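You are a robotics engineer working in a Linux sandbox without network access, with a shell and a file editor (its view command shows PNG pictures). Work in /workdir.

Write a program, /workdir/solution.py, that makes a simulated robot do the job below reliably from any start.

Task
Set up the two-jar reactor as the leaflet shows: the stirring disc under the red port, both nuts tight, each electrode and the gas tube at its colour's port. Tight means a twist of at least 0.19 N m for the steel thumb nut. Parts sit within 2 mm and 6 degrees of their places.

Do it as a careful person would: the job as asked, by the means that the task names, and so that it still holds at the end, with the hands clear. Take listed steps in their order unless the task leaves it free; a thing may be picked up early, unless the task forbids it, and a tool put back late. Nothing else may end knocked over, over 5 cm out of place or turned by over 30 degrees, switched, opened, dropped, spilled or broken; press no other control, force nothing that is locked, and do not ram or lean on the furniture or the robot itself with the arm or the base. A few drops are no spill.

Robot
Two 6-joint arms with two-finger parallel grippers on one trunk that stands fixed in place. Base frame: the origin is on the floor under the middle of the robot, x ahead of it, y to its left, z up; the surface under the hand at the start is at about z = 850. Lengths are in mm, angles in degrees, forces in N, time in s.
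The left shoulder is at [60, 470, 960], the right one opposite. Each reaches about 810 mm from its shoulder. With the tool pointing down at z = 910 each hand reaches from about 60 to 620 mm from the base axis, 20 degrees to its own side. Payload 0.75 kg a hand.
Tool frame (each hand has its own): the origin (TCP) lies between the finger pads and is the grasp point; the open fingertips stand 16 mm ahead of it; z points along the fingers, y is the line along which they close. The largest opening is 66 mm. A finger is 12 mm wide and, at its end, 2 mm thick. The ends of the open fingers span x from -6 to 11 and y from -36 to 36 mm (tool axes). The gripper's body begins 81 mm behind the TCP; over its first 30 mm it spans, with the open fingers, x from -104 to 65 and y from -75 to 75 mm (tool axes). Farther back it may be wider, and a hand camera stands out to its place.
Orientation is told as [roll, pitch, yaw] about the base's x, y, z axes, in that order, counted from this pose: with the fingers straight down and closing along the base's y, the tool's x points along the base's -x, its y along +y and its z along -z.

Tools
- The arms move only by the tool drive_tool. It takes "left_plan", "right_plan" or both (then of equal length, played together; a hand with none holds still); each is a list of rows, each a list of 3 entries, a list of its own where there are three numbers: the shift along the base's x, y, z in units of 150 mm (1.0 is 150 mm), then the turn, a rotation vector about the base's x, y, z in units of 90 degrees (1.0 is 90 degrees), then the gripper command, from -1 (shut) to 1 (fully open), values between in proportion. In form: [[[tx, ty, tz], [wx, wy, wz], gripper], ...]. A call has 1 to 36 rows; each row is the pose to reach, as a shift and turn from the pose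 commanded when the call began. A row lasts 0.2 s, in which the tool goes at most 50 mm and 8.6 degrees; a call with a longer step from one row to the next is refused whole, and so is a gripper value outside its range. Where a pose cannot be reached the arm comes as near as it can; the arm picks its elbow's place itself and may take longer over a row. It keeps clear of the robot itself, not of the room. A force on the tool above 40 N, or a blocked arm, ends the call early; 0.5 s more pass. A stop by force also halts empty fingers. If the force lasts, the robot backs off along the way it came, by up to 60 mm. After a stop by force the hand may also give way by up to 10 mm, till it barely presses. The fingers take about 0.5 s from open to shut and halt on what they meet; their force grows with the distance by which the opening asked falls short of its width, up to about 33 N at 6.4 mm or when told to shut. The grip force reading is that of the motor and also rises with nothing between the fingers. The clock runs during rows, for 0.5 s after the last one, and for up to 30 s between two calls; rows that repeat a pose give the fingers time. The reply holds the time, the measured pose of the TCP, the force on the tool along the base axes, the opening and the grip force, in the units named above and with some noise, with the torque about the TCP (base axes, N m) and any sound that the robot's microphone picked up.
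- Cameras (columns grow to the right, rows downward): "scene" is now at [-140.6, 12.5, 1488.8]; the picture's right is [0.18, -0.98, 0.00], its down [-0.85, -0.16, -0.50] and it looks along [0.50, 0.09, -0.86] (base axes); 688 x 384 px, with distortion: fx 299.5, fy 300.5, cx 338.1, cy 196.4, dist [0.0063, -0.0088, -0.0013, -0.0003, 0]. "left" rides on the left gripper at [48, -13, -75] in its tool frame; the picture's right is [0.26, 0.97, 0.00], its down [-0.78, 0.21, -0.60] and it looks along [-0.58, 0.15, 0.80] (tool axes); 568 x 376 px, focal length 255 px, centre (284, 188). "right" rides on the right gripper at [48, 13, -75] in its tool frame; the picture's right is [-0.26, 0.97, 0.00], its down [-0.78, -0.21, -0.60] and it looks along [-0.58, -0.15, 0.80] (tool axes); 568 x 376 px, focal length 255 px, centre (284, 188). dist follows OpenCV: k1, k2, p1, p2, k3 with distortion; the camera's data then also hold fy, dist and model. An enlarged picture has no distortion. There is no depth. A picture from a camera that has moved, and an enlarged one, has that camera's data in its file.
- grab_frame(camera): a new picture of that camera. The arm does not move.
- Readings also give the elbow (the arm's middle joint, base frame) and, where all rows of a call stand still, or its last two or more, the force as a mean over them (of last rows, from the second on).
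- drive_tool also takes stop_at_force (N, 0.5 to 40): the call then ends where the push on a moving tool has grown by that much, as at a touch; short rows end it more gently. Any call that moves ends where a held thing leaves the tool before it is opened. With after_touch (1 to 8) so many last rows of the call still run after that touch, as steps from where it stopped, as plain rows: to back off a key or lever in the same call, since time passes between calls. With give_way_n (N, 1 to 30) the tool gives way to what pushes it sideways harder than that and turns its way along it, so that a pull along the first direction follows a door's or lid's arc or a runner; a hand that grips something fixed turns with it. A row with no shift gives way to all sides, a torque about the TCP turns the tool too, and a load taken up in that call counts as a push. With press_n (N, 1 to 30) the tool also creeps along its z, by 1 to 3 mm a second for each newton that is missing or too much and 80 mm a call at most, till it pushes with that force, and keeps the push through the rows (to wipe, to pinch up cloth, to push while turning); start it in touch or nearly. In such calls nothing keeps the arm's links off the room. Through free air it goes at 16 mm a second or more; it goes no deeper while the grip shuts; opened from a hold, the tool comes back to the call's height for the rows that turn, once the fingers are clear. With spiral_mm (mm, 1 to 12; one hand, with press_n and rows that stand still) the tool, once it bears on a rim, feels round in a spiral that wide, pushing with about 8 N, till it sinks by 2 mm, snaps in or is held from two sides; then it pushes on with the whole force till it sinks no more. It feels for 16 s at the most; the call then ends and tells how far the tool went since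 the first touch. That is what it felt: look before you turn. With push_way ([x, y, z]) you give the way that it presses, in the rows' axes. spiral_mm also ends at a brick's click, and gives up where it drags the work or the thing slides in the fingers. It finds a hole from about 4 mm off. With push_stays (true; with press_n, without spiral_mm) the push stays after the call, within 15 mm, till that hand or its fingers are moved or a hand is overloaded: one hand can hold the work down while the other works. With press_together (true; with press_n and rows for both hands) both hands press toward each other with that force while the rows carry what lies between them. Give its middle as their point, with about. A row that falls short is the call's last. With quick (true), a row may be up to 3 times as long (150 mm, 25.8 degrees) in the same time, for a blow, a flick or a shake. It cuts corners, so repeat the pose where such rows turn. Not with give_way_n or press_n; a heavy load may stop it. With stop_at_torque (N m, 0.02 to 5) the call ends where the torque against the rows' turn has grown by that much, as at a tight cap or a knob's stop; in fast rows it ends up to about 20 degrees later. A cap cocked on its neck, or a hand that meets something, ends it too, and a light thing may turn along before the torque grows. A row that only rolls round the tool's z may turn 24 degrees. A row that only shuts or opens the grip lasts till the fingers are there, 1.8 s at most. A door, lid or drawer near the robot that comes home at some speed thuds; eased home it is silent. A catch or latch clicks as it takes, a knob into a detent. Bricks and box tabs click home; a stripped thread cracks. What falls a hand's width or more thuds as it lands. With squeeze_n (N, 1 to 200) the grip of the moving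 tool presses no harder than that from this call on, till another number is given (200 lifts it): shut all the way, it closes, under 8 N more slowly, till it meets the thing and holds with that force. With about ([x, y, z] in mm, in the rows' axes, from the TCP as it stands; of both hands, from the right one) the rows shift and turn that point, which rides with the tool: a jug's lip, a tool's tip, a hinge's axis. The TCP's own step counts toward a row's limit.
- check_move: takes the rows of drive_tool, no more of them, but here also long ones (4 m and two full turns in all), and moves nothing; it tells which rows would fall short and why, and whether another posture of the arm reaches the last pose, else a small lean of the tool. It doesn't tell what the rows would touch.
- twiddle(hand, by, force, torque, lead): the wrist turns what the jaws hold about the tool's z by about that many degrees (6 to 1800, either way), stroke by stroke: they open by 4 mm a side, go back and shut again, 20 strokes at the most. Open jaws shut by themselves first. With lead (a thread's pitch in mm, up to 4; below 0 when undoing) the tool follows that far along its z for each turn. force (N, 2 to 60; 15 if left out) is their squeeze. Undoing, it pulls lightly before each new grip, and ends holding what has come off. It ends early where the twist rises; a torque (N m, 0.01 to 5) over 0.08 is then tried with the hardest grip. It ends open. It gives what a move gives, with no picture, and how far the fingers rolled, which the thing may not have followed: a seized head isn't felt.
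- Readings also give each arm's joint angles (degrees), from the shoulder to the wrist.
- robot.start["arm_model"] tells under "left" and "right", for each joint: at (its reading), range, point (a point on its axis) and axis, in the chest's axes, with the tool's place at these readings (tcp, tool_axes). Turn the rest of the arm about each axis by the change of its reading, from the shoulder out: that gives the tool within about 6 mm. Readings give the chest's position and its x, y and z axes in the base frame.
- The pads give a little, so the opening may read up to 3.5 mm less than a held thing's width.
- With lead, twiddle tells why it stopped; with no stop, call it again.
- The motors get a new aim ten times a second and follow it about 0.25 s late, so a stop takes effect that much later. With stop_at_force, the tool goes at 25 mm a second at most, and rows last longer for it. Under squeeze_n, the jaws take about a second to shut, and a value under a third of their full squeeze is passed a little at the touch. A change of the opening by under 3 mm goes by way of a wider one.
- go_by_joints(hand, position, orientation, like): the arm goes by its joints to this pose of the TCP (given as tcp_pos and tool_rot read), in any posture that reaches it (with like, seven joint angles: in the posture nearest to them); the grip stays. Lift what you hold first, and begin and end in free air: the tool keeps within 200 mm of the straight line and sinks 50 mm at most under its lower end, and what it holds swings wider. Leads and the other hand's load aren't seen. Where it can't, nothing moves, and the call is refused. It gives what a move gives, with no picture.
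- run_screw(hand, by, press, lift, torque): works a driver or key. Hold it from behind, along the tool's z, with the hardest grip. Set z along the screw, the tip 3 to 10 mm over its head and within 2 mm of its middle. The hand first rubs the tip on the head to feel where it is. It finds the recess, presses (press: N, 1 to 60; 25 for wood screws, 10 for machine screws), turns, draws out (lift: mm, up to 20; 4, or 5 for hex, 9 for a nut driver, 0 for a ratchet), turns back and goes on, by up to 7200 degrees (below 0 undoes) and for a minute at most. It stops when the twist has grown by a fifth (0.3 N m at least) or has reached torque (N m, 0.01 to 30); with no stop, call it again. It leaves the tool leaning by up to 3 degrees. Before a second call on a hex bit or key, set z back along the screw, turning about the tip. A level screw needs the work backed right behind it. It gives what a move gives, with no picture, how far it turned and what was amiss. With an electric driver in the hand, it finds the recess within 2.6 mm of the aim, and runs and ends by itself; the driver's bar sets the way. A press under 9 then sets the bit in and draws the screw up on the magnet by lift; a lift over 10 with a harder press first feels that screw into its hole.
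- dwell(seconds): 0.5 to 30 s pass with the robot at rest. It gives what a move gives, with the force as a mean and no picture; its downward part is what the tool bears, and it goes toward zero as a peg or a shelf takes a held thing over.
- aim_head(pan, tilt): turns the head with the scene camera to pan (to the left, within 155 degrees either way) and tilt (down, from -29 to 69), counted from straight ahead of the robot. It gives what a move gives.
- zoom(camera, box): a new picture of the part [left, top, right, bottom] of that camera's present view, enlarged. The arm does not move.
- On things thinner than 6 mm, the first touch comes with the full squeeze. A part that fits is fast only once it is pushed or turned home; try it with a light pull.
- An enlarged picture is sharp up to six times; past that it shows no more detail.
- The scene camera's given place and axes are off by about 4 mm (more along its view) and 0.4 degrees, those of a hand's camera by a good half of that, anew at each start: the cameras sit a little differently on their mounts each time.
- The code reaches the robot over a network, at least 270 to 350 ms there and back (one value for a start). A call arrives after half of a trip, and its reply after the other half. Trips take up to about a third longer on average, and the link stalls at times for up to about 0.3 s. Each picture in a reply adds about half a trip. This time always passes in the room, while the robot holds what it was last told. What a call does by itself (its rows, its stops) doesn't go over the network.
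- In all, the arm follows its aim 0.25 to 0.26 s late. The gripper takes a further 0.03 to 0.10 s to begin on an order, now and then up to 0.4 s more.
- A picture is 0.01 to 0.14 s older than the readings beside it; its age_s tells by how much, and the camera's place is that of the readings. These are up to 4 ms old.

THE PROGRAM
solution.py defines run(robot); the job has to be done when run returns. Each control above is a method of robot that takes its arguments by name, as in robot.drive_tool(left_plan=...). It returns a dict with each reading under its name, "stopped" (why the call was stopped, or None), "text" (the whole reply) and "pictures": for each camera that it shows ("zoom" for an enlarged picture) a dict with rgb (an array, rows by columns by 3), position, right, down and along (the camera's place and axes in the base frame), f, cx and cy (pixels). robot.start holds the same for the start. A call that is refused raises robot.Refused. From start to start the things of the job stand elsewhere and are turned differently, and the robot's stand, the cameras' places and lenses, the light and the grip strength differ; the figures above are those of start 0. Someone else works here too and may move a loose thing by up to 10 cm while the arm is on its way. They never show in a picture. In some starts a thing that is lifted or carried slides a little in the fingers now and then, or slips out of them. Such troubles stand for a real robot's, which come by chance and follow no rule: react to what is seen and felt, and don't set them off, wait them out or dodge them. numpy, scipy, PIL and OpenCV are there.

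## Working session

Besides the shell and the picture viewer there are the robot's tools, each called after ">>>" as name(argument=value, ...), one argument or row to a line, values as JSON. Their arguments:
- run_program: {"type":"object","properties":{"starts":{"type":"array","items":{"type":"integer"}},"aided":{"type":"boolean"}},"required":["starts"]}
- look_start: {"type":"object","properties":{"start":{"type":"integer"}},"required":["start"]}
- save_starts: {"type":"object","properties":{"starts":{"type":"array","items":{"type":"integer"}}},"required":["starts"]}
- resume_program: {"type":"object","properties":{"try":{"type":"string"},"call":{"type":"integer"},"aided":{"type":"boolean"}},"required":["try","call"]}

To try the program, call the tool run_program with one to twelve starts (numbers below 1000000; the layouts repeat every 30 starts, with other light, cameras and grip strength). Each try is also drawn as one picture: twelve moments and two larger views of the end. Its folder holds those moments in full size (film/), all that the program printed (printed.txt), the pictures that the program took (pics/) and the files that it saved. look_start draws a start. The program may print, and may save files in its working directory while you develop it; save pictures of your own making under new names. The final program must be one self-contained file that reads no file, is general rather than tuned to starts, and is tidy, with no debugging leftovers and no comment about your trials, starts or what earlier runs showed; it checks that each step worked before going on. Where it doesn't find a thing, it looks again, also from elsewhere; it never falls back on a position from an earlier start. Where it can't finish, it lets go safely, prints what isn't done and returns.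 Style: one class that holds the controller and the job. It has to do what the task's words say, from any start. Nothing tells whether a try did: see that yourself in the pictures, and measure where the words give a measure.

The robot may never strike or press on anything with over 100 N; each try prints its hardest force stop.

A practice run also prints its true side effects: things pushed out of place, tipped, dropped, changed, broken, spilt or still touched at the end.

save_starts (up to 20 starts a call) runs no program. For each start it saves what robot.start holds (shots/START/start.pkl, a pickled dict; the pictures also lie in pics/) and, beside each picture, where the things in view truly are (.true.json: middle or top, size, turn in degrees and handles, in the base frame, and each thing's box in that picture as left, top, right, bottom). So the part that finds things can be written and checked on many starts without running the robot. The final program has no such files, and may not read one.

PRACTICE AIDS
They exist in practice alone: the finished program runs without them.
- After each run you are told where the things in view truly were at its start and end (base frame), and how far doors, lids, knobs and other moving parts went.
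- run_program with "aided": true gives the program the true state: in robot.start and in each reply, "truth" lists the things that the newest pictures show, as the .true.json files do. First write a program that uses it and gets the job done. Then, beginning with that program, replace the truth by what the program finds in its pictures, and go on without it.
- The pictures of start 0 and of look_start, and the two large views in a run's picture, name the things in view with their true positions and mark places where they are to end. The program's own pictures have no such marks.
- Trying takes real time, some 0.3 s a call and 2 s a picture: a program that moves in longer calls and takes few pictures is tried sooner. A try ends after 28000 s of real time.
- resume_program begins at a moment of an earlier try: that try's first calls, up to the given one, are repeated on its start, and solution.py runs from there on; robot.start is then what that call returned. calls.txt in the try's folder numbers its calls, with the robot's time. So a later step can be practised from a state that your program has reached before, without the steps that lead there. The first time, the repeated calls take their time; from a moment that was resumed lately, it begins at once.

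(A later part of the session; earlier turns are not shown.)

>>> run_program(
  starts=[40,43,20,21,22,23,24,25,26,27,28,29],
  aided=false,
)

```text
start 40: the program ran to its end; ended at 1143 s after 655 calls; force stops 0; side effects: none; picture: runs/039_start40/film.png
truly, at the start (base frame, mm): cell jar middle [407.0, 240.0, 891.0], turned -90.0 degrees; sealing collar middle [391.0, 438.0, 863.0], turned -178.0 degrees; cell jar middle [505.0, 240.0, 891.0], turned -90.0 degrees; sealing collar middle [477.0, 460.0, 862.0], turned 5.0 degrees; stirring disc middle [446.0, 336.0, 861.0], turned 149.0 degrees; cell lid middle [401.0, -263.0, 861.0], turned 101.0 degrees; bushing middle [529.0, 348.0, 865.0], turned -33.0 degrees; bushing middle [589.0, -118.0, 859.0], turned -81.0 degrees; working electrode middle [530.0, -295.0, 912.0], turned -90.0 degrees; reference electrode middle [530.0, -115.0, 912.0], turned -90.0 degrees; counter electrode middle [530.0, -175.0, 912.0], turned -90.0 degrees; gas tube middle [530.0, -235.0, 915.0], turned -90.0 degrees; salt bridge middle [472.0, -205.0, 930.0], turned -90.0 degrees; steel thumb nut middle [530.0, 165.0, 862.0], turned -90.0 degrees; steel thumb nut middle [530.0, -45.0, 862.0], turned -90.0 degrees; notebook middle [480.0, -645.0, 856.0], turned -94.0 degrees
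truly, at the end (base frame, mm): cell jar middle [435.0, 8.0, 905.0], turned -135.0 degrees; sealing collar middle [436.0, 7.0, 940.0], turned 93.0 degrees; cell jar middle [435.0, 112.0, 905.0], turned -15.0 degrees; stirring disc middle [435.0, 112.0, 879.0], turned -120.0 degrees; cell lid middle [434.0, 61.0, 953.0], turned -90.0 degrees; bushing middle [375.0, 20.0, 865.0], turned -68.0 degrees; bushing middle [529.0, 348.0, 865.0], turned -33.0 degrees; bushing middle [374.0, -20.0, 865.0], turned -95.0 degrees; working electrode middle [530.0, -295.0, 912.0], turned -90.0 degrees; reference electrode middle [530.0, -115.0, 912.0], turned -90.0 degrees; counter electrode middle [530.0, -175.0, 912.0], turned -90.0 degrees; gas tube middle [530.0, -235.0, 915.0], turned -90.0 degrees; salt bridge middle [472.0, -205.0, 930.0], turned -90.0 degrees; steel thumb nut middle [434.0, 158.0, 965.0], turned -49.0 degrees; steel thumb nut middle [530.0, -45.0, 862.0], turned -90.0 degrees; notebook middle [480.0, -645.0, 856.0], turned -94.0 degrees
Mishap: the nut has gone from under the hand.
A nut is tightened with 0.28 N m.
Mishap: the nut has gone from under the hand.
Mishap: there is no way to take the nut.
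Mishap: there is no way to take the nut.
Mishap: there is no way to take the nut.
Mishap: there is no way to take the nut.
Stopped: 5 attempts have failed.
Not done: nut, bushing, bushing, bushing, green, red, blue, yellow, bridge

start 43: the program ran to its end; ended at 932 s after 518 calls; force stops 2, the hardest at 42 N; side effects: none; picture: runs/039_start43/film.png
truly, at the start (base frame, mm): cell jar middle [407.0, 190.0, 891.0], turned -90.0 degrees; sealing collar middle [449.0, 304.0, 863.0], turned -91.0 degrees; cell jar middle [492.0, 195.0, 891.0], turned 100.0 degrees; sealing collar middle [377.0, 387.0, 863.0], turned -51.0 degrees; stirring disc middle [455.0, 362.0, 861.0], turned -90.0 degrees; cell lid middle [373.0, -244.0, 861.0], turned -88.0 degrees; bushing middle [547.0, 174.0, 865.0], turned -1.0 degrees; bushing middle [352.0, 222.0, 865.0], turned 48.0 degrees; bushing middle [370.0, -50.0, 865.0], turned -140.0 degrees; working electrode middle [530.0, -345.0, 912.0], turned -90.0 degrees; reference electrode middle [530.0, -165.0, 912.0], turned -90.0 degrees; counter electrode middle [530.0, -225.0, 912.0], turned -90.0 degrees; gas tube middle [530.0, -285.0, 915.0], turned -90.0 degrees; salt bridge middle [472.0, -255.0, 930.0], turned -90.0 degrees; steel thumb nut middle [507.0, 17.0, 862.0], turned -87.0 degrees; steel thumb nut middle [511.0, -114.0, 862.0], turned 106.0 degrees
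truly, at the end (base frame, mm): cell jar middle [430.0, -50.0, 905.0], turned -144.0 degrees; sealing collar middle [430.0, -50.0, 940.0], turned 173.0 degrees; cell jar middle [414.0, 52.0, 905.0], turned 21.0 degrees; sealing collar middle [415.0, 52.0, 940.0], turned -117.0 degrees; stirring disc middle [415.0, 51.0, 879.0], turned -141.0 degrees; cell lid middle [423.0, 1.0, 953.0], turned -81.0 degrees; bushing middle [548.0, 173.0, 865.0], turned -1.0 degrees; bushing middle [353.0, 220.0, 865.0], turned 48.0 degrees; bushing middle [371.0, -51.0, 865.0], turned -140.0 degrees; working electrode middle [531.0, -346.0, 912.0], turned -90.0 degrees; reference electrode middle [531.0, -166.0, 912.0], turned -90.0 degrees; counter electrode middle [531.0, -226.0, 912.0], turned -90.0 degrees; gas tube middle [531.0, -286.0, 915.0], turned -90.0 degrees; salt bridge middle [473.0, -256.0, 930.0], turned -90.0 degrees; steel thumb nut middle [407.0, 98.0, 965.0], turned -101.0 degrees; notebook middle [480.0, -695.0, 856.0], turned -94.0 degrees
Mishap: the fingers missed the nut.
Mishap: the fingers missed the nut.
Mishap: the fingers missed the nut.
A nut is tightened with 0.29 N m.
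Mishap: there is no way to take the nut.
Mishap: there is no way to take the nut.
Mishap: there is no way to take the nut.
Mishap: there is no way to take the nut.
Mishap: there is no way to take the nut.
Stopped: 5 attempts have failed.
Not done: nut, bushing, bushing, bushing, green, red, blue, yellow, bridge

start 20: the program ran to its end; ended at 1970 s after 1181 calls; force stops 0; side effects: none; picture: runs/039_start20/film.png
truly, at the start (base frame, mm): cell jar middle [407.0, 240.0, 891.0], turned -90.0 degrees; sealing collar middle [424.0, 316.0, 863.0], turned 103.0 degrees; cell jar middle [505.0, 240.0, 891.0], turned -90.0 degrees; sealing collar middle [519.0, 372.0, 863.0], turned -85.0 degrees; stirring disc middle [431.0, 401.0, 861.0], turned -157.0 degrees; cell lid middle [424.0, -223.0, 861.0], turned 87.0 degrees; bushing middle [499.0, 126.0, 865.0], turned -64.0 degrees; bushing middle [372.0, 50.0, 865.0], turned -131.0 degrees; working electrode middle [530.0, -295.0, 912.0], turned -90.0 degrees; reference electrode middle [530.0, -115.0, 912.0], turned -90.0 degrees; counter electrode middle [530.0, -175.0, 912.0], turned -90.0 degrees; gas tube middle [530.0, -235.0, 915.0], turned -90.0 degrees; salt bridge middle [472.0, -205.0, 930.0], turned -90.0 degrees; steel thumb nut middle [514.0, 166.0, 862.0], turned 167.0 degrees; steel thumb nut middle [517.0, -30.0, 862.0], turned 70.0 degrees; notebook middle [480.0, -645.0, 856.0], turned -94.0 degrees
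truly, at the end (base frame, mm): cell jar middle [435.0, 7.0, 905.0], turned -145.0 degrees; cell jar middle [435.0, 111.0, 905.0], turned -15.0 degrees; cell lid middle [436.0, 60.0, 953.0], turned -90.0 degrees; bushing middle [422.0, 1.0, 958.0], turned 23.0 degrees; bushing middle [421.0, 119.0, 958.0], turned 157.0 degrees; bushing middle [449.0, 119.0, 958.0], turned 158.0 degrees; working electrode middle [421.0, 119.0, 946.0], turned -141.0 degrees; reference electrode middle [449.0, 120.0, 946.0], turned -2.0 degrees; counter electrode middle [423.0, 2.0, 946.0], turned -149.0 degrees; gas tube middle [450.0, 0.0, 940.0], turned -136.0 degrees; salt bridge middle [435.0, 60.0, 955.0], turned -90.0 degrees; steel thumb nut middle [435.0, 157.0, 965.0], turned -96.0 degrees; steel thumb nut middle [435.0, -39.0, 965.0], turned 139.0 degrees; notebook middle [480.0, -645.0, 856.0], turned -94.0 degrees
A nut is tightened with 0.30 N m.
A nut is tightened with 0.29 N m.
All steps of the leaflet are done.

start 21: the program ran to its end; ended at 1735 s after 1034 calls; force stops 0; side effects: none; picture: runs/039_start21/film.png
truly, at the start (base frame, mm): cell jar middle [257.0, 190.0, 891.0], turned -90.0 degrees; sealing collar middle [229.0, 304.0, 863.0], turned -173.0 degrees; cell jar middle [355.0, 190.0, 891.0], turned -90.0 degrees; sealing collar middle [405.0, 439.0, 857.0], turned 130.0 degrees; stirring disc middle [337.0, 331.0, 861.0], turned 140.0 degrees; cell lid middle [243.0, -255.0, 861.0], turned -90.0 degrees; bushing middle [292.0, 267.0, 865.0], turned -127.0 degrees; bushing middle [451.0, -165.0, 859.0], turned -125.0 degrees; working electrode middle [380.0, -345.0, 912.0], turned -90.0 degrees; reference electrode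 middle [380.0, -165.0, 912.0], turned -90.0 degrees; counter electrode middle [380.0, -225.0, 912.0], turned -90.0 degrees; gas tube middle [380.0, -285.0, 915.0], turned -90.0 degrees; salt bridge middle [322.0, -255.0, 930.0], turned -90.0 degrees; steel thumb nut middle [376.0, 125.0, 862.0], turned 127.0 degrees; steel thumb nut middle [380.0, -95.0, 862.0], turned -90.0 degrees; set-up board middle [305.0, 10.0, 891.0], turned -90.0 degrees
truly, at the end (base frame, mm): cell jar middle [285.0, -42.0, 905.0], turned -151.0 degrees; sealing collar middle [286.0, -42.0, 940.0], turned 63.0 degrees; cell jar middle [287.0, 62.0, 905.0], turned -30.0 degrees; sealing collar middle [288.0, 62.0, 940.0], turned 171.0 degrees; stirring disc middle [287.0, 71.0, 879.0], turned 139.0 degrees; cell lid middle [287.0, 10.0, 953.0], turned -91.0 degrees; bushing middle [285.0, 86.0, 966.0], turned -97.0 degrees; bushing middle [271.0, -49.0, 958.0], turned 112.0 degrees; bushing middle [301.0, 68.0, 958.0], turned 22.0 degrees; working electrode middle [272.0, 67.0, 937.0], turned -150.0 degrees; reference electrode middle [301.0, 68.0, 946.0], turned -30.0 degrees; counter electrode middle [271.0, -49.0, 946.0], turned -46.0 degrees; gas tube middle [299.0, -50.0, 940.0], turned -45.0 degrees; salt bridge middle [287.0, 9.0, 955.0], turned -90.0 degrees; steel thumb nut middle [287.0, 108.0, 965.0], turned -139.0 degrees; steel thumb nut middle [285.0, -88.0, 965.0], turned -81.0 degrees
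truly, parts that move: heat knob turns from 0 (shut) to 280 (open) degrees: 0 at the start, 0 to 0 on the way, 0 at the end; stirring speed knob turns from 0 (shut) to 280 (open) degrees: 0 at the start, 0 to 0 on the way, 0 at the end
A nut is tightened with 0.29 N m.
A nut is tightened with 0.30 N m.
Mishap: the bushing is not seen in its place.
All steps of the leaflet are done.

start 22: the program ran to its end; ended at 1541 s after 893 calls; force stops 1, the hardest at 50 N; side effects: none; picture: runs/039_start22/film.png
truly, at the start (base frame, mm): cell jar middle [379.0, 233.0, 891.0], turned 129.0 degrees; sealing collar middle [413.0, 548.0, 857.0], turned -113.0 degrees; cell jar middle [505.0, 240.0, 891.0], turned -90.0 degrees; sealing collar middle [376.0, 340.0, 863.0], turned -82.0 degrees; cell lid middle [393.0, -205.0, 861.0], turned -90.0 degrees; bushing middle [523.0, 388.0, 865.0], turned 167.0 degrees; bushing middle [354.0, 64.0, 865.0], turned 128.0 degrees; working electrode middle [530.0, -295.0, 912.0], turned -90.0 degrees; reference electrode middle [530.0, -115.0, 912.0], turned -90.0 degrees; counter electrode middle [530.0, -175.0, 912.0], turned -90.0 degrees; gas tube middle [530.0, -235.0, 915.0], turned -90.0 degrees; salt bridge middle [472.0, -205.0, 930.0], turned -90.0 degrees; steel thumb nut middle [502.0, 168.0, 862.0], turned 0.0 degrees; steel thumb nut middle [511.0, -27.0, 862.0], turned 5.0 degrees; notebook middle [480.0, -645.0, 856.0], turned -94.0 degrees; jar stand middle [435.0, 60.0, 913.0], turned -90.0 degrees
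truly, at the end (base frame, mm): cell jar middle [409.0, 4.0, 905.0], turned 76.0 degrees; sealing collar middle [417.0, 107.0, 940.0], turned -37.0 degrees; cell jar middle [417.0, 108.0, 905.0], turned -23.0 degrees; sealing collar middle [410.0, 5.0, 940.0], turned 162.0 degrees; stirring disc middle [418.0, 109.0, 879.0], turned -73.0 degrees; cell lid middle [413.0, 57.0, 953.0], turned -94.0 degrees; bushing middle [432.0, 115.0, 958.0], turned 99.0 degrees; bushing middle [403.0, 117.0, 958.0], turned 123.0 degrees; bushing middle [578.0, -189.0, 858.0], turned -64.0 degrees; reference electrode middle [497.0, -125.0, 912.0], turned -108.0 degrees; counter electrode middle [493.0, -184.0, 912.0], turned -109.0 degrees; gas tube middle [489.0, -244.0, 915.0], turned -100.0 degrees; salt bridge middle [434.0, -210.0, 930.0], turned -94.0 degrees; steel thumb nut middle [406.0, -42.0, 965.0], turned 47.0 degrees; steel thumb nut middle [420.0, 154.0, 965.0], turned 17.0 degrees; notebook middle [480.0, -645.0, 856.0], turned -94.0 degrees
Mishap: the fingers missed the bushing.
Mishap: the right arm was stopped on its way.
Mishap: the nut has gone from under the hand.
A nut is tightened with 0.30 N m.
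A nut is tightened with 0.29 N m.
Mishap: the bushing is not where it was.
Mishap: the bushing is not where it was.
Mishap: the bushing is not where it was.
Mishap: the right arm was stopped on its way.
Mishap: the bushing is not where it was.
Stopped: 5 attempts have failed.
Not done: bushing, green, red, blue, yellow, bridge

start 23: the program ran to its end; ended at 1735 s after 990 calls; force stops 0; side effects: none; picture: runs/039_start23/film.png
truly, at the start (base frame, mm): cell jar middle [307.0, 190.0, 891.0], turned -90.0 degrees; sealing collar middle [288.0, 360.0, 863.0], turned 113.0 degrees; cell jar middle [405.0, 190.0, 891.0], turned -90.0 degrees; sealing collar middle [432.0, 347.0, 863.0], turned 10.0 degrees; stirring disc middle [325.0, 257.0, 861.0], turned 115.0 degrees; cell lid middle [293.0, -255.0, 861.0], turned -90.0 degrees; bushing middle [260.0, -76.0, 865.0], turned 136.0 degrees; bushing middle [396.0, 7.0, 865.0], turned -144.0 degrees; working electrode middle [430.0, -345.0, 912.0], turned -90.0 degrees; reference electrode middle [430.0, -165.0, 912.0], turned -90.0 degrees; counter electrode middle [430.0, -225.0, 912.0], turned -90.0 degrees; gas tube middle [430.0, -285.0, 915.0], turned -90.0 degrees; salt bridge middle [372.0, -255.0, 930.0], turned -90.0 degrees; steel thumb nut middle [430.0, 115.0, 862.0], turned -90.0 degrees; steel thumb nut middle [430.0, -95.0, 862.0], turned -90.0 degrees; jar stand middle [335.0, 10.0, 913.0], turned -90.0 degrees
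truly, at the end (base frame, mm): cell jar middle [334.0, -43.0, 905.0], turned -150.0 degrees; sealing collar middle [335.0, -42.0, 940.0], turned -23.0 degrees; cell jar middle [336.0, 61.0, 905.0], turned -31.0 degrees; cell lid middle [335.0, 8.0, 953.0], turned -91.0 degrees; bushing middle [350.0, 66.0, 958.0], turned 164.0 degrees; bushing middle [320.0, -51.0, 958.0], turned -63.0 degrees; bushing middle [322.0, 67.0, 958.0], turned 19.0 degrees; working electrode middle [323.0, 66.0, 946.0], turned -71.0 degrees; reference electrode middle [349.0, 66.0, 946.0], turned -31.0 degrees; counter electrode middle [320.0, -51.0, 946.0], turned -60.0 degrees; gas tube middle [349.0, -51.0, 940.0], turned -46.0 degrees; salt bridge middle [335.0, 8.0, 955.0], turned -90.0 degrees; steel thumb nut middle [336.0, 107.0, 965.0], turned -171.0 degrees; steel thumb nut middle [333.0, -89.0, 965.0], turned -6.0 degrees; notebook middle [380.0, -695.0, 856.0], turned -94.0 degrees; red lead middle [595.0, -412.0, 852.0]
Mishap: the nut is not where it was.
Mishap: the disc slipped out of the fingers.
A nut is tightened with 0.29 N m.
A nut is tightened with 0.29 N m.
All steps of the leaflet are done.

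start 24: the program ran to its end; ended at 1925 s after 1163 calls; force stops 0; side effects: tc bushing is still touched; picture: runs/039_start24/film.png
truly, at the start (base frame, mm): cell jar middle [260.0, 284.0, 891.0], turned -40.0 degrees; sealing collar middle [394.0, 447.0, 863.0], turned -36.0 degrees; cell jar middle [363.0, 257.0, 891.0], turned 19.0 degrees; sealing collar middle [363.0, 362.0, 863.0], turned -87.0 degrees; stirring disc middle [305.0, 412.0, 861.0], turned -90.0 degrees; cell lid middle [243.0, -205.0, 861.0], turned -90.0 degrees; bushing middle [208.0, 161.0, 865.0], turned 4.0 degrees; bushing middle [361.0, -32.0, 865.0], turned 103.0 degrees; working electrode middle [380.0, -295.0, 912.0], turned -90.0 degrees; reference electrode middle [380.0, -115.0, 912.0], turned -90.0 degrees; counter electrode middle [380.0, -175.0, 912.0], turned -90.0 degrees; gas tube middle [380.0, -235.0, 915.0], turned -90.0 degrees; salt bridge middle [322.0, -205.0, 930.0], turned -90.0 degrees; steel thumb nut middle [380.0, 165.0, 862.0], turned -90.0 degrees; steel thumb nut middle [380.0, -69.0, 862.0], turned 97.0 degrees; set-up board middle [305.0, 60.0, 891.0], turned -90.0 degrees
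truly, at the end (base frame, mm): cell jar middle [285.0, 9.0, 905.0], turned 5.0 degrees; sealing collar middle [286.0, 112.0, 940.0], turned 8.0 degrees; cell jar middle [286.0, 112.0, 905.0], turned 78.0 degrees; sealing collar middle [285.0, 8.0, 940.0], turned -45.0 degrees; stirring disc middle [286.0, 113.0, 879.0], turned -90.0 degrees; cell lid middle [286.0, 59.0, 953.0], turned -90.0 degrees; bushing middle [169.0, 64.0, 841.0], turned 145.0 degrees; bushing middle [272.0, 1.0, 958.0], turned 45.0 degrees; bushing middle [299.0, 119.0, 958.0], turned -112.0 degrees; working electrode middle [271.0, 120.0, 937.0], turned -136.0 degrees; reference electrode middle [299.0, 119.0, 946.0], turned 36.0 degrees; counter electrode middle [272.0, 0.0, 946.0], turned -60.0 degrees; gas tube middle [300.0, 1.0, 940.0], turned -45.0 degrees; salt bridge middle [286.0, 60.0, 955.0], turned -90.0 degrees; steel thumb nut middle [286.0, 158.0, 965.0], turned -172.0 degrees; steel thumb nut middle [285.0, -38.0, 965.0], turned 151.0 degrees
A nut is tightened with 0.28 N m.
Mishap: the nut does not get tight.
A nut is tightened with 0.30 N m.
Mishap: the bushing is not where it was.
Mishap: the bushing is not seen in the hand.
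Mishap: the bushing has gone from under the hand.
All steps of the leaflet are done.

start 25: the program ran to its end; ended at 1202 s after 547 calls; force stops 0; side effects: none; picture: runs/039_start25/film.png
truly, at the start (base frame, mm): cell jar middle [292.0, 218.0, 891.0], turned 104.0 degrees; sealing collar middle [442.0, 465.0, 857.0], turned 114.0 degrees; cell jar middle [405.0, 190.0, 891.0], turned -90.0 degrees; sealing collar middle [378.0, 291.0, 863.0], turned -72.0 degrees; stirring disc middle [307.0, 439.0, 855.0], turned 11.0 degrees; cell lid middle [315.0, -343.0, 861.0], turned -81.0 degrees; bushing middle [268.0, -103.0, 865.0], turned -143.0 degrees; bushing middle [259.0, -64.0, 865.0], turned 164.0 degrees; bushing middle [395.0, -50.0, 865.0], turned 27.0 degrees; working electrode middle [430.0, -345.0, 912.0], turned -90.0 degrees; reference electrode middle [430.0, -165.0, 912.0], turned -90.0 degrees; counter electrode middle [430.0, -225.0, 912.0], turned -90.0 degrees; gas tube middle [430.0, -285.0, 915.0], turned -90.0 degrees; salt bridge middle [372.0, -255.0, 930.0], turned -90.0 degrees; steel thumb nut middle [430.0, 115.0, 862.0], turned -90.0 degrees; steel thumb nut middle [405.0, -97.0, 862.0], turned 100.0 degrees
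truly, at the end (base frame, mm): cell jar middle [373.0, 22.0, 905.0], turned 49.0 degrees; sealing collar middle [359.0, 125.0, 940.0], turned 167.0 degrees; cell jar middle [359.0, 125.0, 905.0], turned 154.0 degrees; sealing collar middle [373.0, 22.0, 940.0], turned -173.0 degrees; stirring disc middle [360.0, 126.0, 879.0], turned 19.0 degrees; cell lid middle [325.0, -137.0, 868.0], turned -125.0 degrees; bushing middle [308.0, -97.0, 863.0], turned -131.0 degrees; bushing middle [293.0, -56.0, 865.0], turned 168.0 degrees; bushing middle [427.0, -32.0, 865.0], turned 31.0 degrees; working electrode middle [483.0, -324.0, 912.0], turned -75.0 degrees; reference electrode middle [471.0, -145.0, 912.0], turned -101.0 degrees; counter electrode middle [475.0, -204.0, 912.0], turned -71.0 degrees; gas tube middle [479.0, -264.0, 915.0], turned -100.0 degrees; salt bridge middle [419.0, -238.0, 930.0], turned -86.0 degrees; steel thumb nut middle [451.0, 135.0, 862.0], turned -86.0 degrees; steel thumb nut middle [301.0, 20.0, 862.0], turned -151.0 degrees
Mishap: the lid is not where it was.
Mishap: the jar has gone from under the hand.
Mishap: the lid slipped out of the fingers.
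Mishap: a lid is not found.
Mishap: a lid is not found.
Mishap: a lid is not found.
Mishap: a lid is not found.
Stopped: 5 attempts have failed.
Not done: lid, nut, nut, bushing, bushing, bushing, green, red, blue, yellow, bridge

start 26: the program ran to its end; ended at 1687 s after 1023 calls; force stops 0; side effects: none; picture: runs/039_start26/film.png
truly, at the start (base frame, mm): cell jar middle [257.0, 190.0, 891.0], turned -90.0 degrees; sealing collar middle [257.0, 285.0, 863.0], turned -90.0 degrees; cell jar middle [347.0, 265.0, 891.0], turned 160.0 degrees; sealing collar middle [403.0, 356.0, 863.0], turned -143.0 degrees; stirring disc middle [284.0, 356.0, 861.0], turned -15.0 degrees; cell lid middle [243.0, -255.0, 861.0], turned -90.0 degrees; bushing middle [347.0, 16.0, 865.0], turned 76.0 degrees; bushing middle [354.0, -25.0, 865.0], turned -66.0 degrees; bushing middle [201.0, -2.0, 865.0], turned -82.0 degrees; working electrode middle [380.0, -345.0, 912.0], turned -90.0 degrees; reference electrode middle [380.0, -165.0, 912.0], turned -90.0 degrees; counter electrode middle [380.0, -225.0, 912.0], turned -90.0 degrees; gas tube middle [380.0, -285.0, 915.0], turned -90.0 degrees; salt bridge middle [322.0, -255.0, 930.0], turned -90.0 degrees; steel thumb nut middle [381.0, 171.0, 862.0], turned -73.0 degrees; steel thumb nut middle [380.0, -95.0, 862.0], turned -90.0 degrees
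truly, at the end (base frame, mm): cell jar middle [285.0, -42.0, 905.0], turned -153.0 degrees; sealing collar middle [286.0, -42.0, 940.0], turned -149.0 degrees; cell jar middle [286.0, 62.0, 905.0], turned -140.0 degrees; sealing collar middle [287.0, 61.0, 940.0], turned -98.0 degrees; stirring disc middle [287.0, 62.0, 879.0], turned -15.0 degrees; cell lid middle [286.0, 10.0, 953.0], turned -90.0 degrees; bushing middle [272.0, 69.0, 958.0], turned -113.0 degrees; bushing middle [271.0, -49.0, 958.0], turned 112.0 degrees; bushing middle [300.0, 70.0, 958.0], turned -68.0 degrees; working electrode middle [272.0, 68.0, 946.0], turned -150.0 degrees; reference electrode middle [300.0, 70.0, 946.0], turned -31.0 degrees; counter electrode middle [271.0, -49.0, 946.0], turned -45.0 degrees; gas tube middle [300.0, -48.0, 940.0], turned -45.0 degrees; salt bridge middle [286.0, 11.0, 955.0], turned -90.0 degrees; steel thumb nut middle [286.0, 108.0, 965.0], turned 172.0 degrees; steel thumb nut middle [285.0, -88.0, 965.0], turned -22.0 degrees
A nut is tightened with 0.34 N m.
A nut is tightened with 0.28 N m.
All steps of the leaflet are done.

start 27: the program ran to its end; ended at 522 s after 306 calls; force stops 1, the hardest at 49 N; side effects: none; picture: runs/039_start27/film.png
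truly, at the start (base frame, mm): cell jar middle [290.0, 254.0, 891.0], turned 25.0 degrees; sealing collar middle [273.0, 385.0, 863.0], turned -55.0 degrees; cell jar middle [391.0, 218.0, 891.0], turned 179.0 degrees; sealing collar middle [432.0, 463.0, 857.0], turned -118.0 degrees; stirring disc middle [358.0, 328.0, 861.0], turned 98.0 degrees; cell lid middle [313.0, -345.0, 861.0], turned 99.0 degrees; bushing middle [385.0, 152.0, 865.0], turned -168.0 degrees; bushing middle [503.0, -188.0, 859.0], turned 94.0 degrees; working electrode middle [430.0, -345.0, 912.0], turned -90.0 degrees; reference electrode middle [430.0, -165.0, 912.0], turned -90.0 degrees; counter electrode middle [430.0, -225.0, 912.0], turned -90.0 degrees; gas tube middle [430.0, -285.0, 915.0], turned -90.0 degrees; salt bridge middle [372.0, -255.0, 930.0], turned -90.0 degrees; steel thumb nut middle [430.0, 115.0, 862.0], turned -90.0 degrees; steel thumb nut middle [430.0, -95.0, 862.0], turned -90.0 degrees; set-up board middle [355.0, 10.0, 891.0], turned -90.0 degrees
truly, at the end (base frame, mm): cell jar middle [335.0, -42.0, 905.0], turned -34.0 degrees; sealing collar middle [335.0, 62.0, 940.0], turned 4.0 degrees; cell jar middle [335.0, 62.0, 905.0], turned -125.0 degrees; sealing collar middle [336.0, -42.0, 940.0], turned 78.0 degrees; stirring disc middle [335.0, 62.0, 879.0], turned 99.0 degrees; cell lid middle [318.0, -371.0, 861.0], turned 50.0 degrees; bushing middle [450.0, 390.0, 865.0], turned 82.0 degrees; bushing middle [385.0, 152.0, 865.0], turned -168.0 degrees; bushing middle [503.0, -188.0, 859.0], turned 94.0 degrees; working electrode middle [430.0, -345.0, 912.0], turned -90.0 degrees; reference electrode middle [430.0, -165.0, 912.0], turned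 -90.0 degrees; counter electrode middle [430.0, -225.0, 912.0], turned -90.0 degrees; gas tube middle [430.0, -285.0, 915.0], turned -90.0 degrees; salt bridge middle [372.0, -255.0, 930.0], turned -89.0 degrees; steel thumb nut middle [430.0, 115.0, 862.0], turned -90.0 degrees; steel thumb nut middle [272.0, -29.0, 862.0], turned 0.0 degrees
Mishap: the lid is not where it was.
Mishap: the jar has gone from under the hand.
Mishap: the right arm was stopped on its way.
Mishap: there is no way to take the lid.
Mishap: there is no way to take the lid.
Mishap: there is no way to take the lid.
Mishap: there is no way to take the lid.
Stopped: 5 attempts have failed.
Not done: lid, nut, nut, bushing, bushing, bushing, green, red, blue, yellow, bridge

start 28: the program ran to its end; ended at 1799 s after 1042 calls; force stops 0; side effects: none; picture: runs/039_start28/film.png
truly, at the start (base frame, mm): cell jar middle [330.0, 292.0, 891.0], turned 73.0 degrees; sealing collar middle [319.0, 506.0, 862.0], turned 160.0 degrees; cell jar middle [455.0, 290.0, 891.0], turned -90.0 degrees; sealing collar middle [469.0, 426.0, 863.0], turned 152.0 degrees; stirring disc middle [440.0, 582.0, 855.0], turned 48.0 degrees; cell lid middle [343.0, -155.0, 861.0], turned -90.0 degrees; bushing middle [447.0, 121.0, 865.0], turned -142.0 degrees; bushing middle [312.0, 10.0, 865.0], turned -72.0 degrees; working electrode middle [480.0, -245.0, 912.0], turned -90.0 degrees; reference electrode middle [480.0, -65.0, 912.0], turned -90.0 degrees; counter electrode middle [480.0, -125.0, 912.0], turned -90.0 degrees; gas tube middle [480.0, -185.0, 915.0], turned -90.0 degrees; salt bridge middle [422.0, -155.0, 930.0], turned -90.0 degrees; steel thumb nut middle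 [494.0, 218.0, 862.0], turned 95.0 degrees; steel thumb nut middle [462.0, 17.0, 862.0], turned 67.0 degrees; notebook middle [430.0, -595.0, 856.0], turned -94.0 degrees
truly, at the end (base frame, mm): cell jar middle [375.0, 50.0, 905.0], turned 120.0 degrees; sealing collar middle [371.0, 155.0, 940.0], turned -152.0 degrees; cell jar middle [370.0, 155.0, 905.0], turned -177.0 degrees; stirring disc middle [371.0, 155.0, 879.0], turned 50.0 degrees; cell lid middle [372.0, 102.0, 953.0], turned -87.0 degrees; bushing middle [362.0, 41.0, 958.0], turned -110.0 degrees; bushing middle [384.0, 161.0, 958.0], turned 26.0 degrees; bushing middle [356.0, 159.0, 958.0], turned -65.0 degrees; working electrode middle [356.0, 159.0, 946.0], turned -116.0 degrees; reference electrode middle [384.0, 161.0, 946.0], turned -114.0 degrees; counter electrode middle [362.0, 41.0, 946.0], turned -118.0 degrees; gas tube middle [389.0, 43.0, 940.0], turned -133.0 degrees; salt bridge middle [373.0, 102.0, 955.0], turned -87.0 degrees; steel thumb nut middle [377.0, 4.0, 965.0], turned 105.0 degrees; steel thumb nut middle [367.0, 200.0, 965.0], turned 140.0 degrees; notebook middle [430.0, -595.0, 856.0], turned -94.0 degrees
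Mishap: the jar has gone from under the hand.
A nut is tightened with 0.31 N m.
A nut is tightened with 0.26 N m.
All steps of the leaflet are done.

start 29: the program ran to its end; ended at 1709 s after 995 calls; force stops 0; side effects: none; picture: runs/039_start29/film.png
truly, at the start (base frame, mm): cell jar middle [407.0, 190.0, 891.0], turned -90.0 degrees; sealing collar middle [407.0, 285.0, 863.0], turned -90.0 degrees; cell jar middle [489.0, 193.0, 891.0], turned -143.0 degrees; sealing collar middle [482.0, 428.0, 857.0], turned 77.0 degrees; stirring disc middle [472.0, 323.0, 861.0], turned -79.0 degrees; cell lid middle [393.0, -255.0, 861.0], turned -90.0 degrees; bushing middle [359.0, 33.0, 865.0], turned -133.0 degrees; working electrode middle [530.0, -345.0, 912.0], turned -90.0 degrees; reference electrode middle [530.0, -165.0, 912.0], turned -90.0 degrees; counter electrode middle [530.0, -225.0, 912.0], turned -90.0 degrees; gas tube middle [530.0, -285.0, 915.0], turned -90.0 degrees; salt bridge middle [472.0, -255.0, 930.0], turned -90.0 degrees; steel thumb nut middle [530.0, 115.0, 862.0], turned -90.0 degrees; notebook middle [480.0, -695.0, 856.0], turned -94.0 degrees; jar stand middle [435.0, 10.0, 913.0], turned -90.0 degrees; set-up board middle [455.0, 10.0, 891.0], turned -90.0 degrees
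truly, at the end (base frame, mm): cell jar middle [435.0, 62.0, 905.0], turned -150.0 degrees; sealing collar middle [434.0, -42.0, 940.0], turned 164.0 degrees; cell jar middle [434.0, -42.0, 905.0], turned 141.0 degrees; sealing collar middle [435.0, 63.0, 940.0], turned 30.0 degrees; stirring disc middle [436.0, 63.0, 879.0], turned -138.0 degrees; cell lid middle [435.0, 9.0, 953.0], turned -91.0 degrees; bushing middle [449.0, 69.0, 958.0], turned -68.0 degrees; bushing middle [420.0, -49.0, 958.0], turned 87.0 degrees; bushing middle [422.0, 69.0, 958.0], turned -161.0 degrees; working electrode middle [422.0, 69.0, 946.0], turned -122.0 degrees; reference electrode middle [450.0, 69.0, 946.0], turned -43.0 degrees; counter electrode middle [420.0, -49.0, 946.0], turned -46.0 degrees; gas tube middle [448.0, -50.0, 940.0], turned -136.0 degrees; salt bridge middle [435.0, 9.0, 955.0], turned -91.0 degrees; steel thumb nut middle [433.0, -88.0, 965.0], turned -131.0 degrees; steel thumb nut middle [435.0, 108.0, 965.0], turned -87.0 degrees
truly, parts that move: heat knob turns from 0 (shut) to 280 (open) degrees: 0 at the start, 0 to 0 on the way, 0 at the end
A nut is tightened with 0.32 N m.
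A nut is tightened with 0.30 N m.
All steps of the leaflet are done.
```

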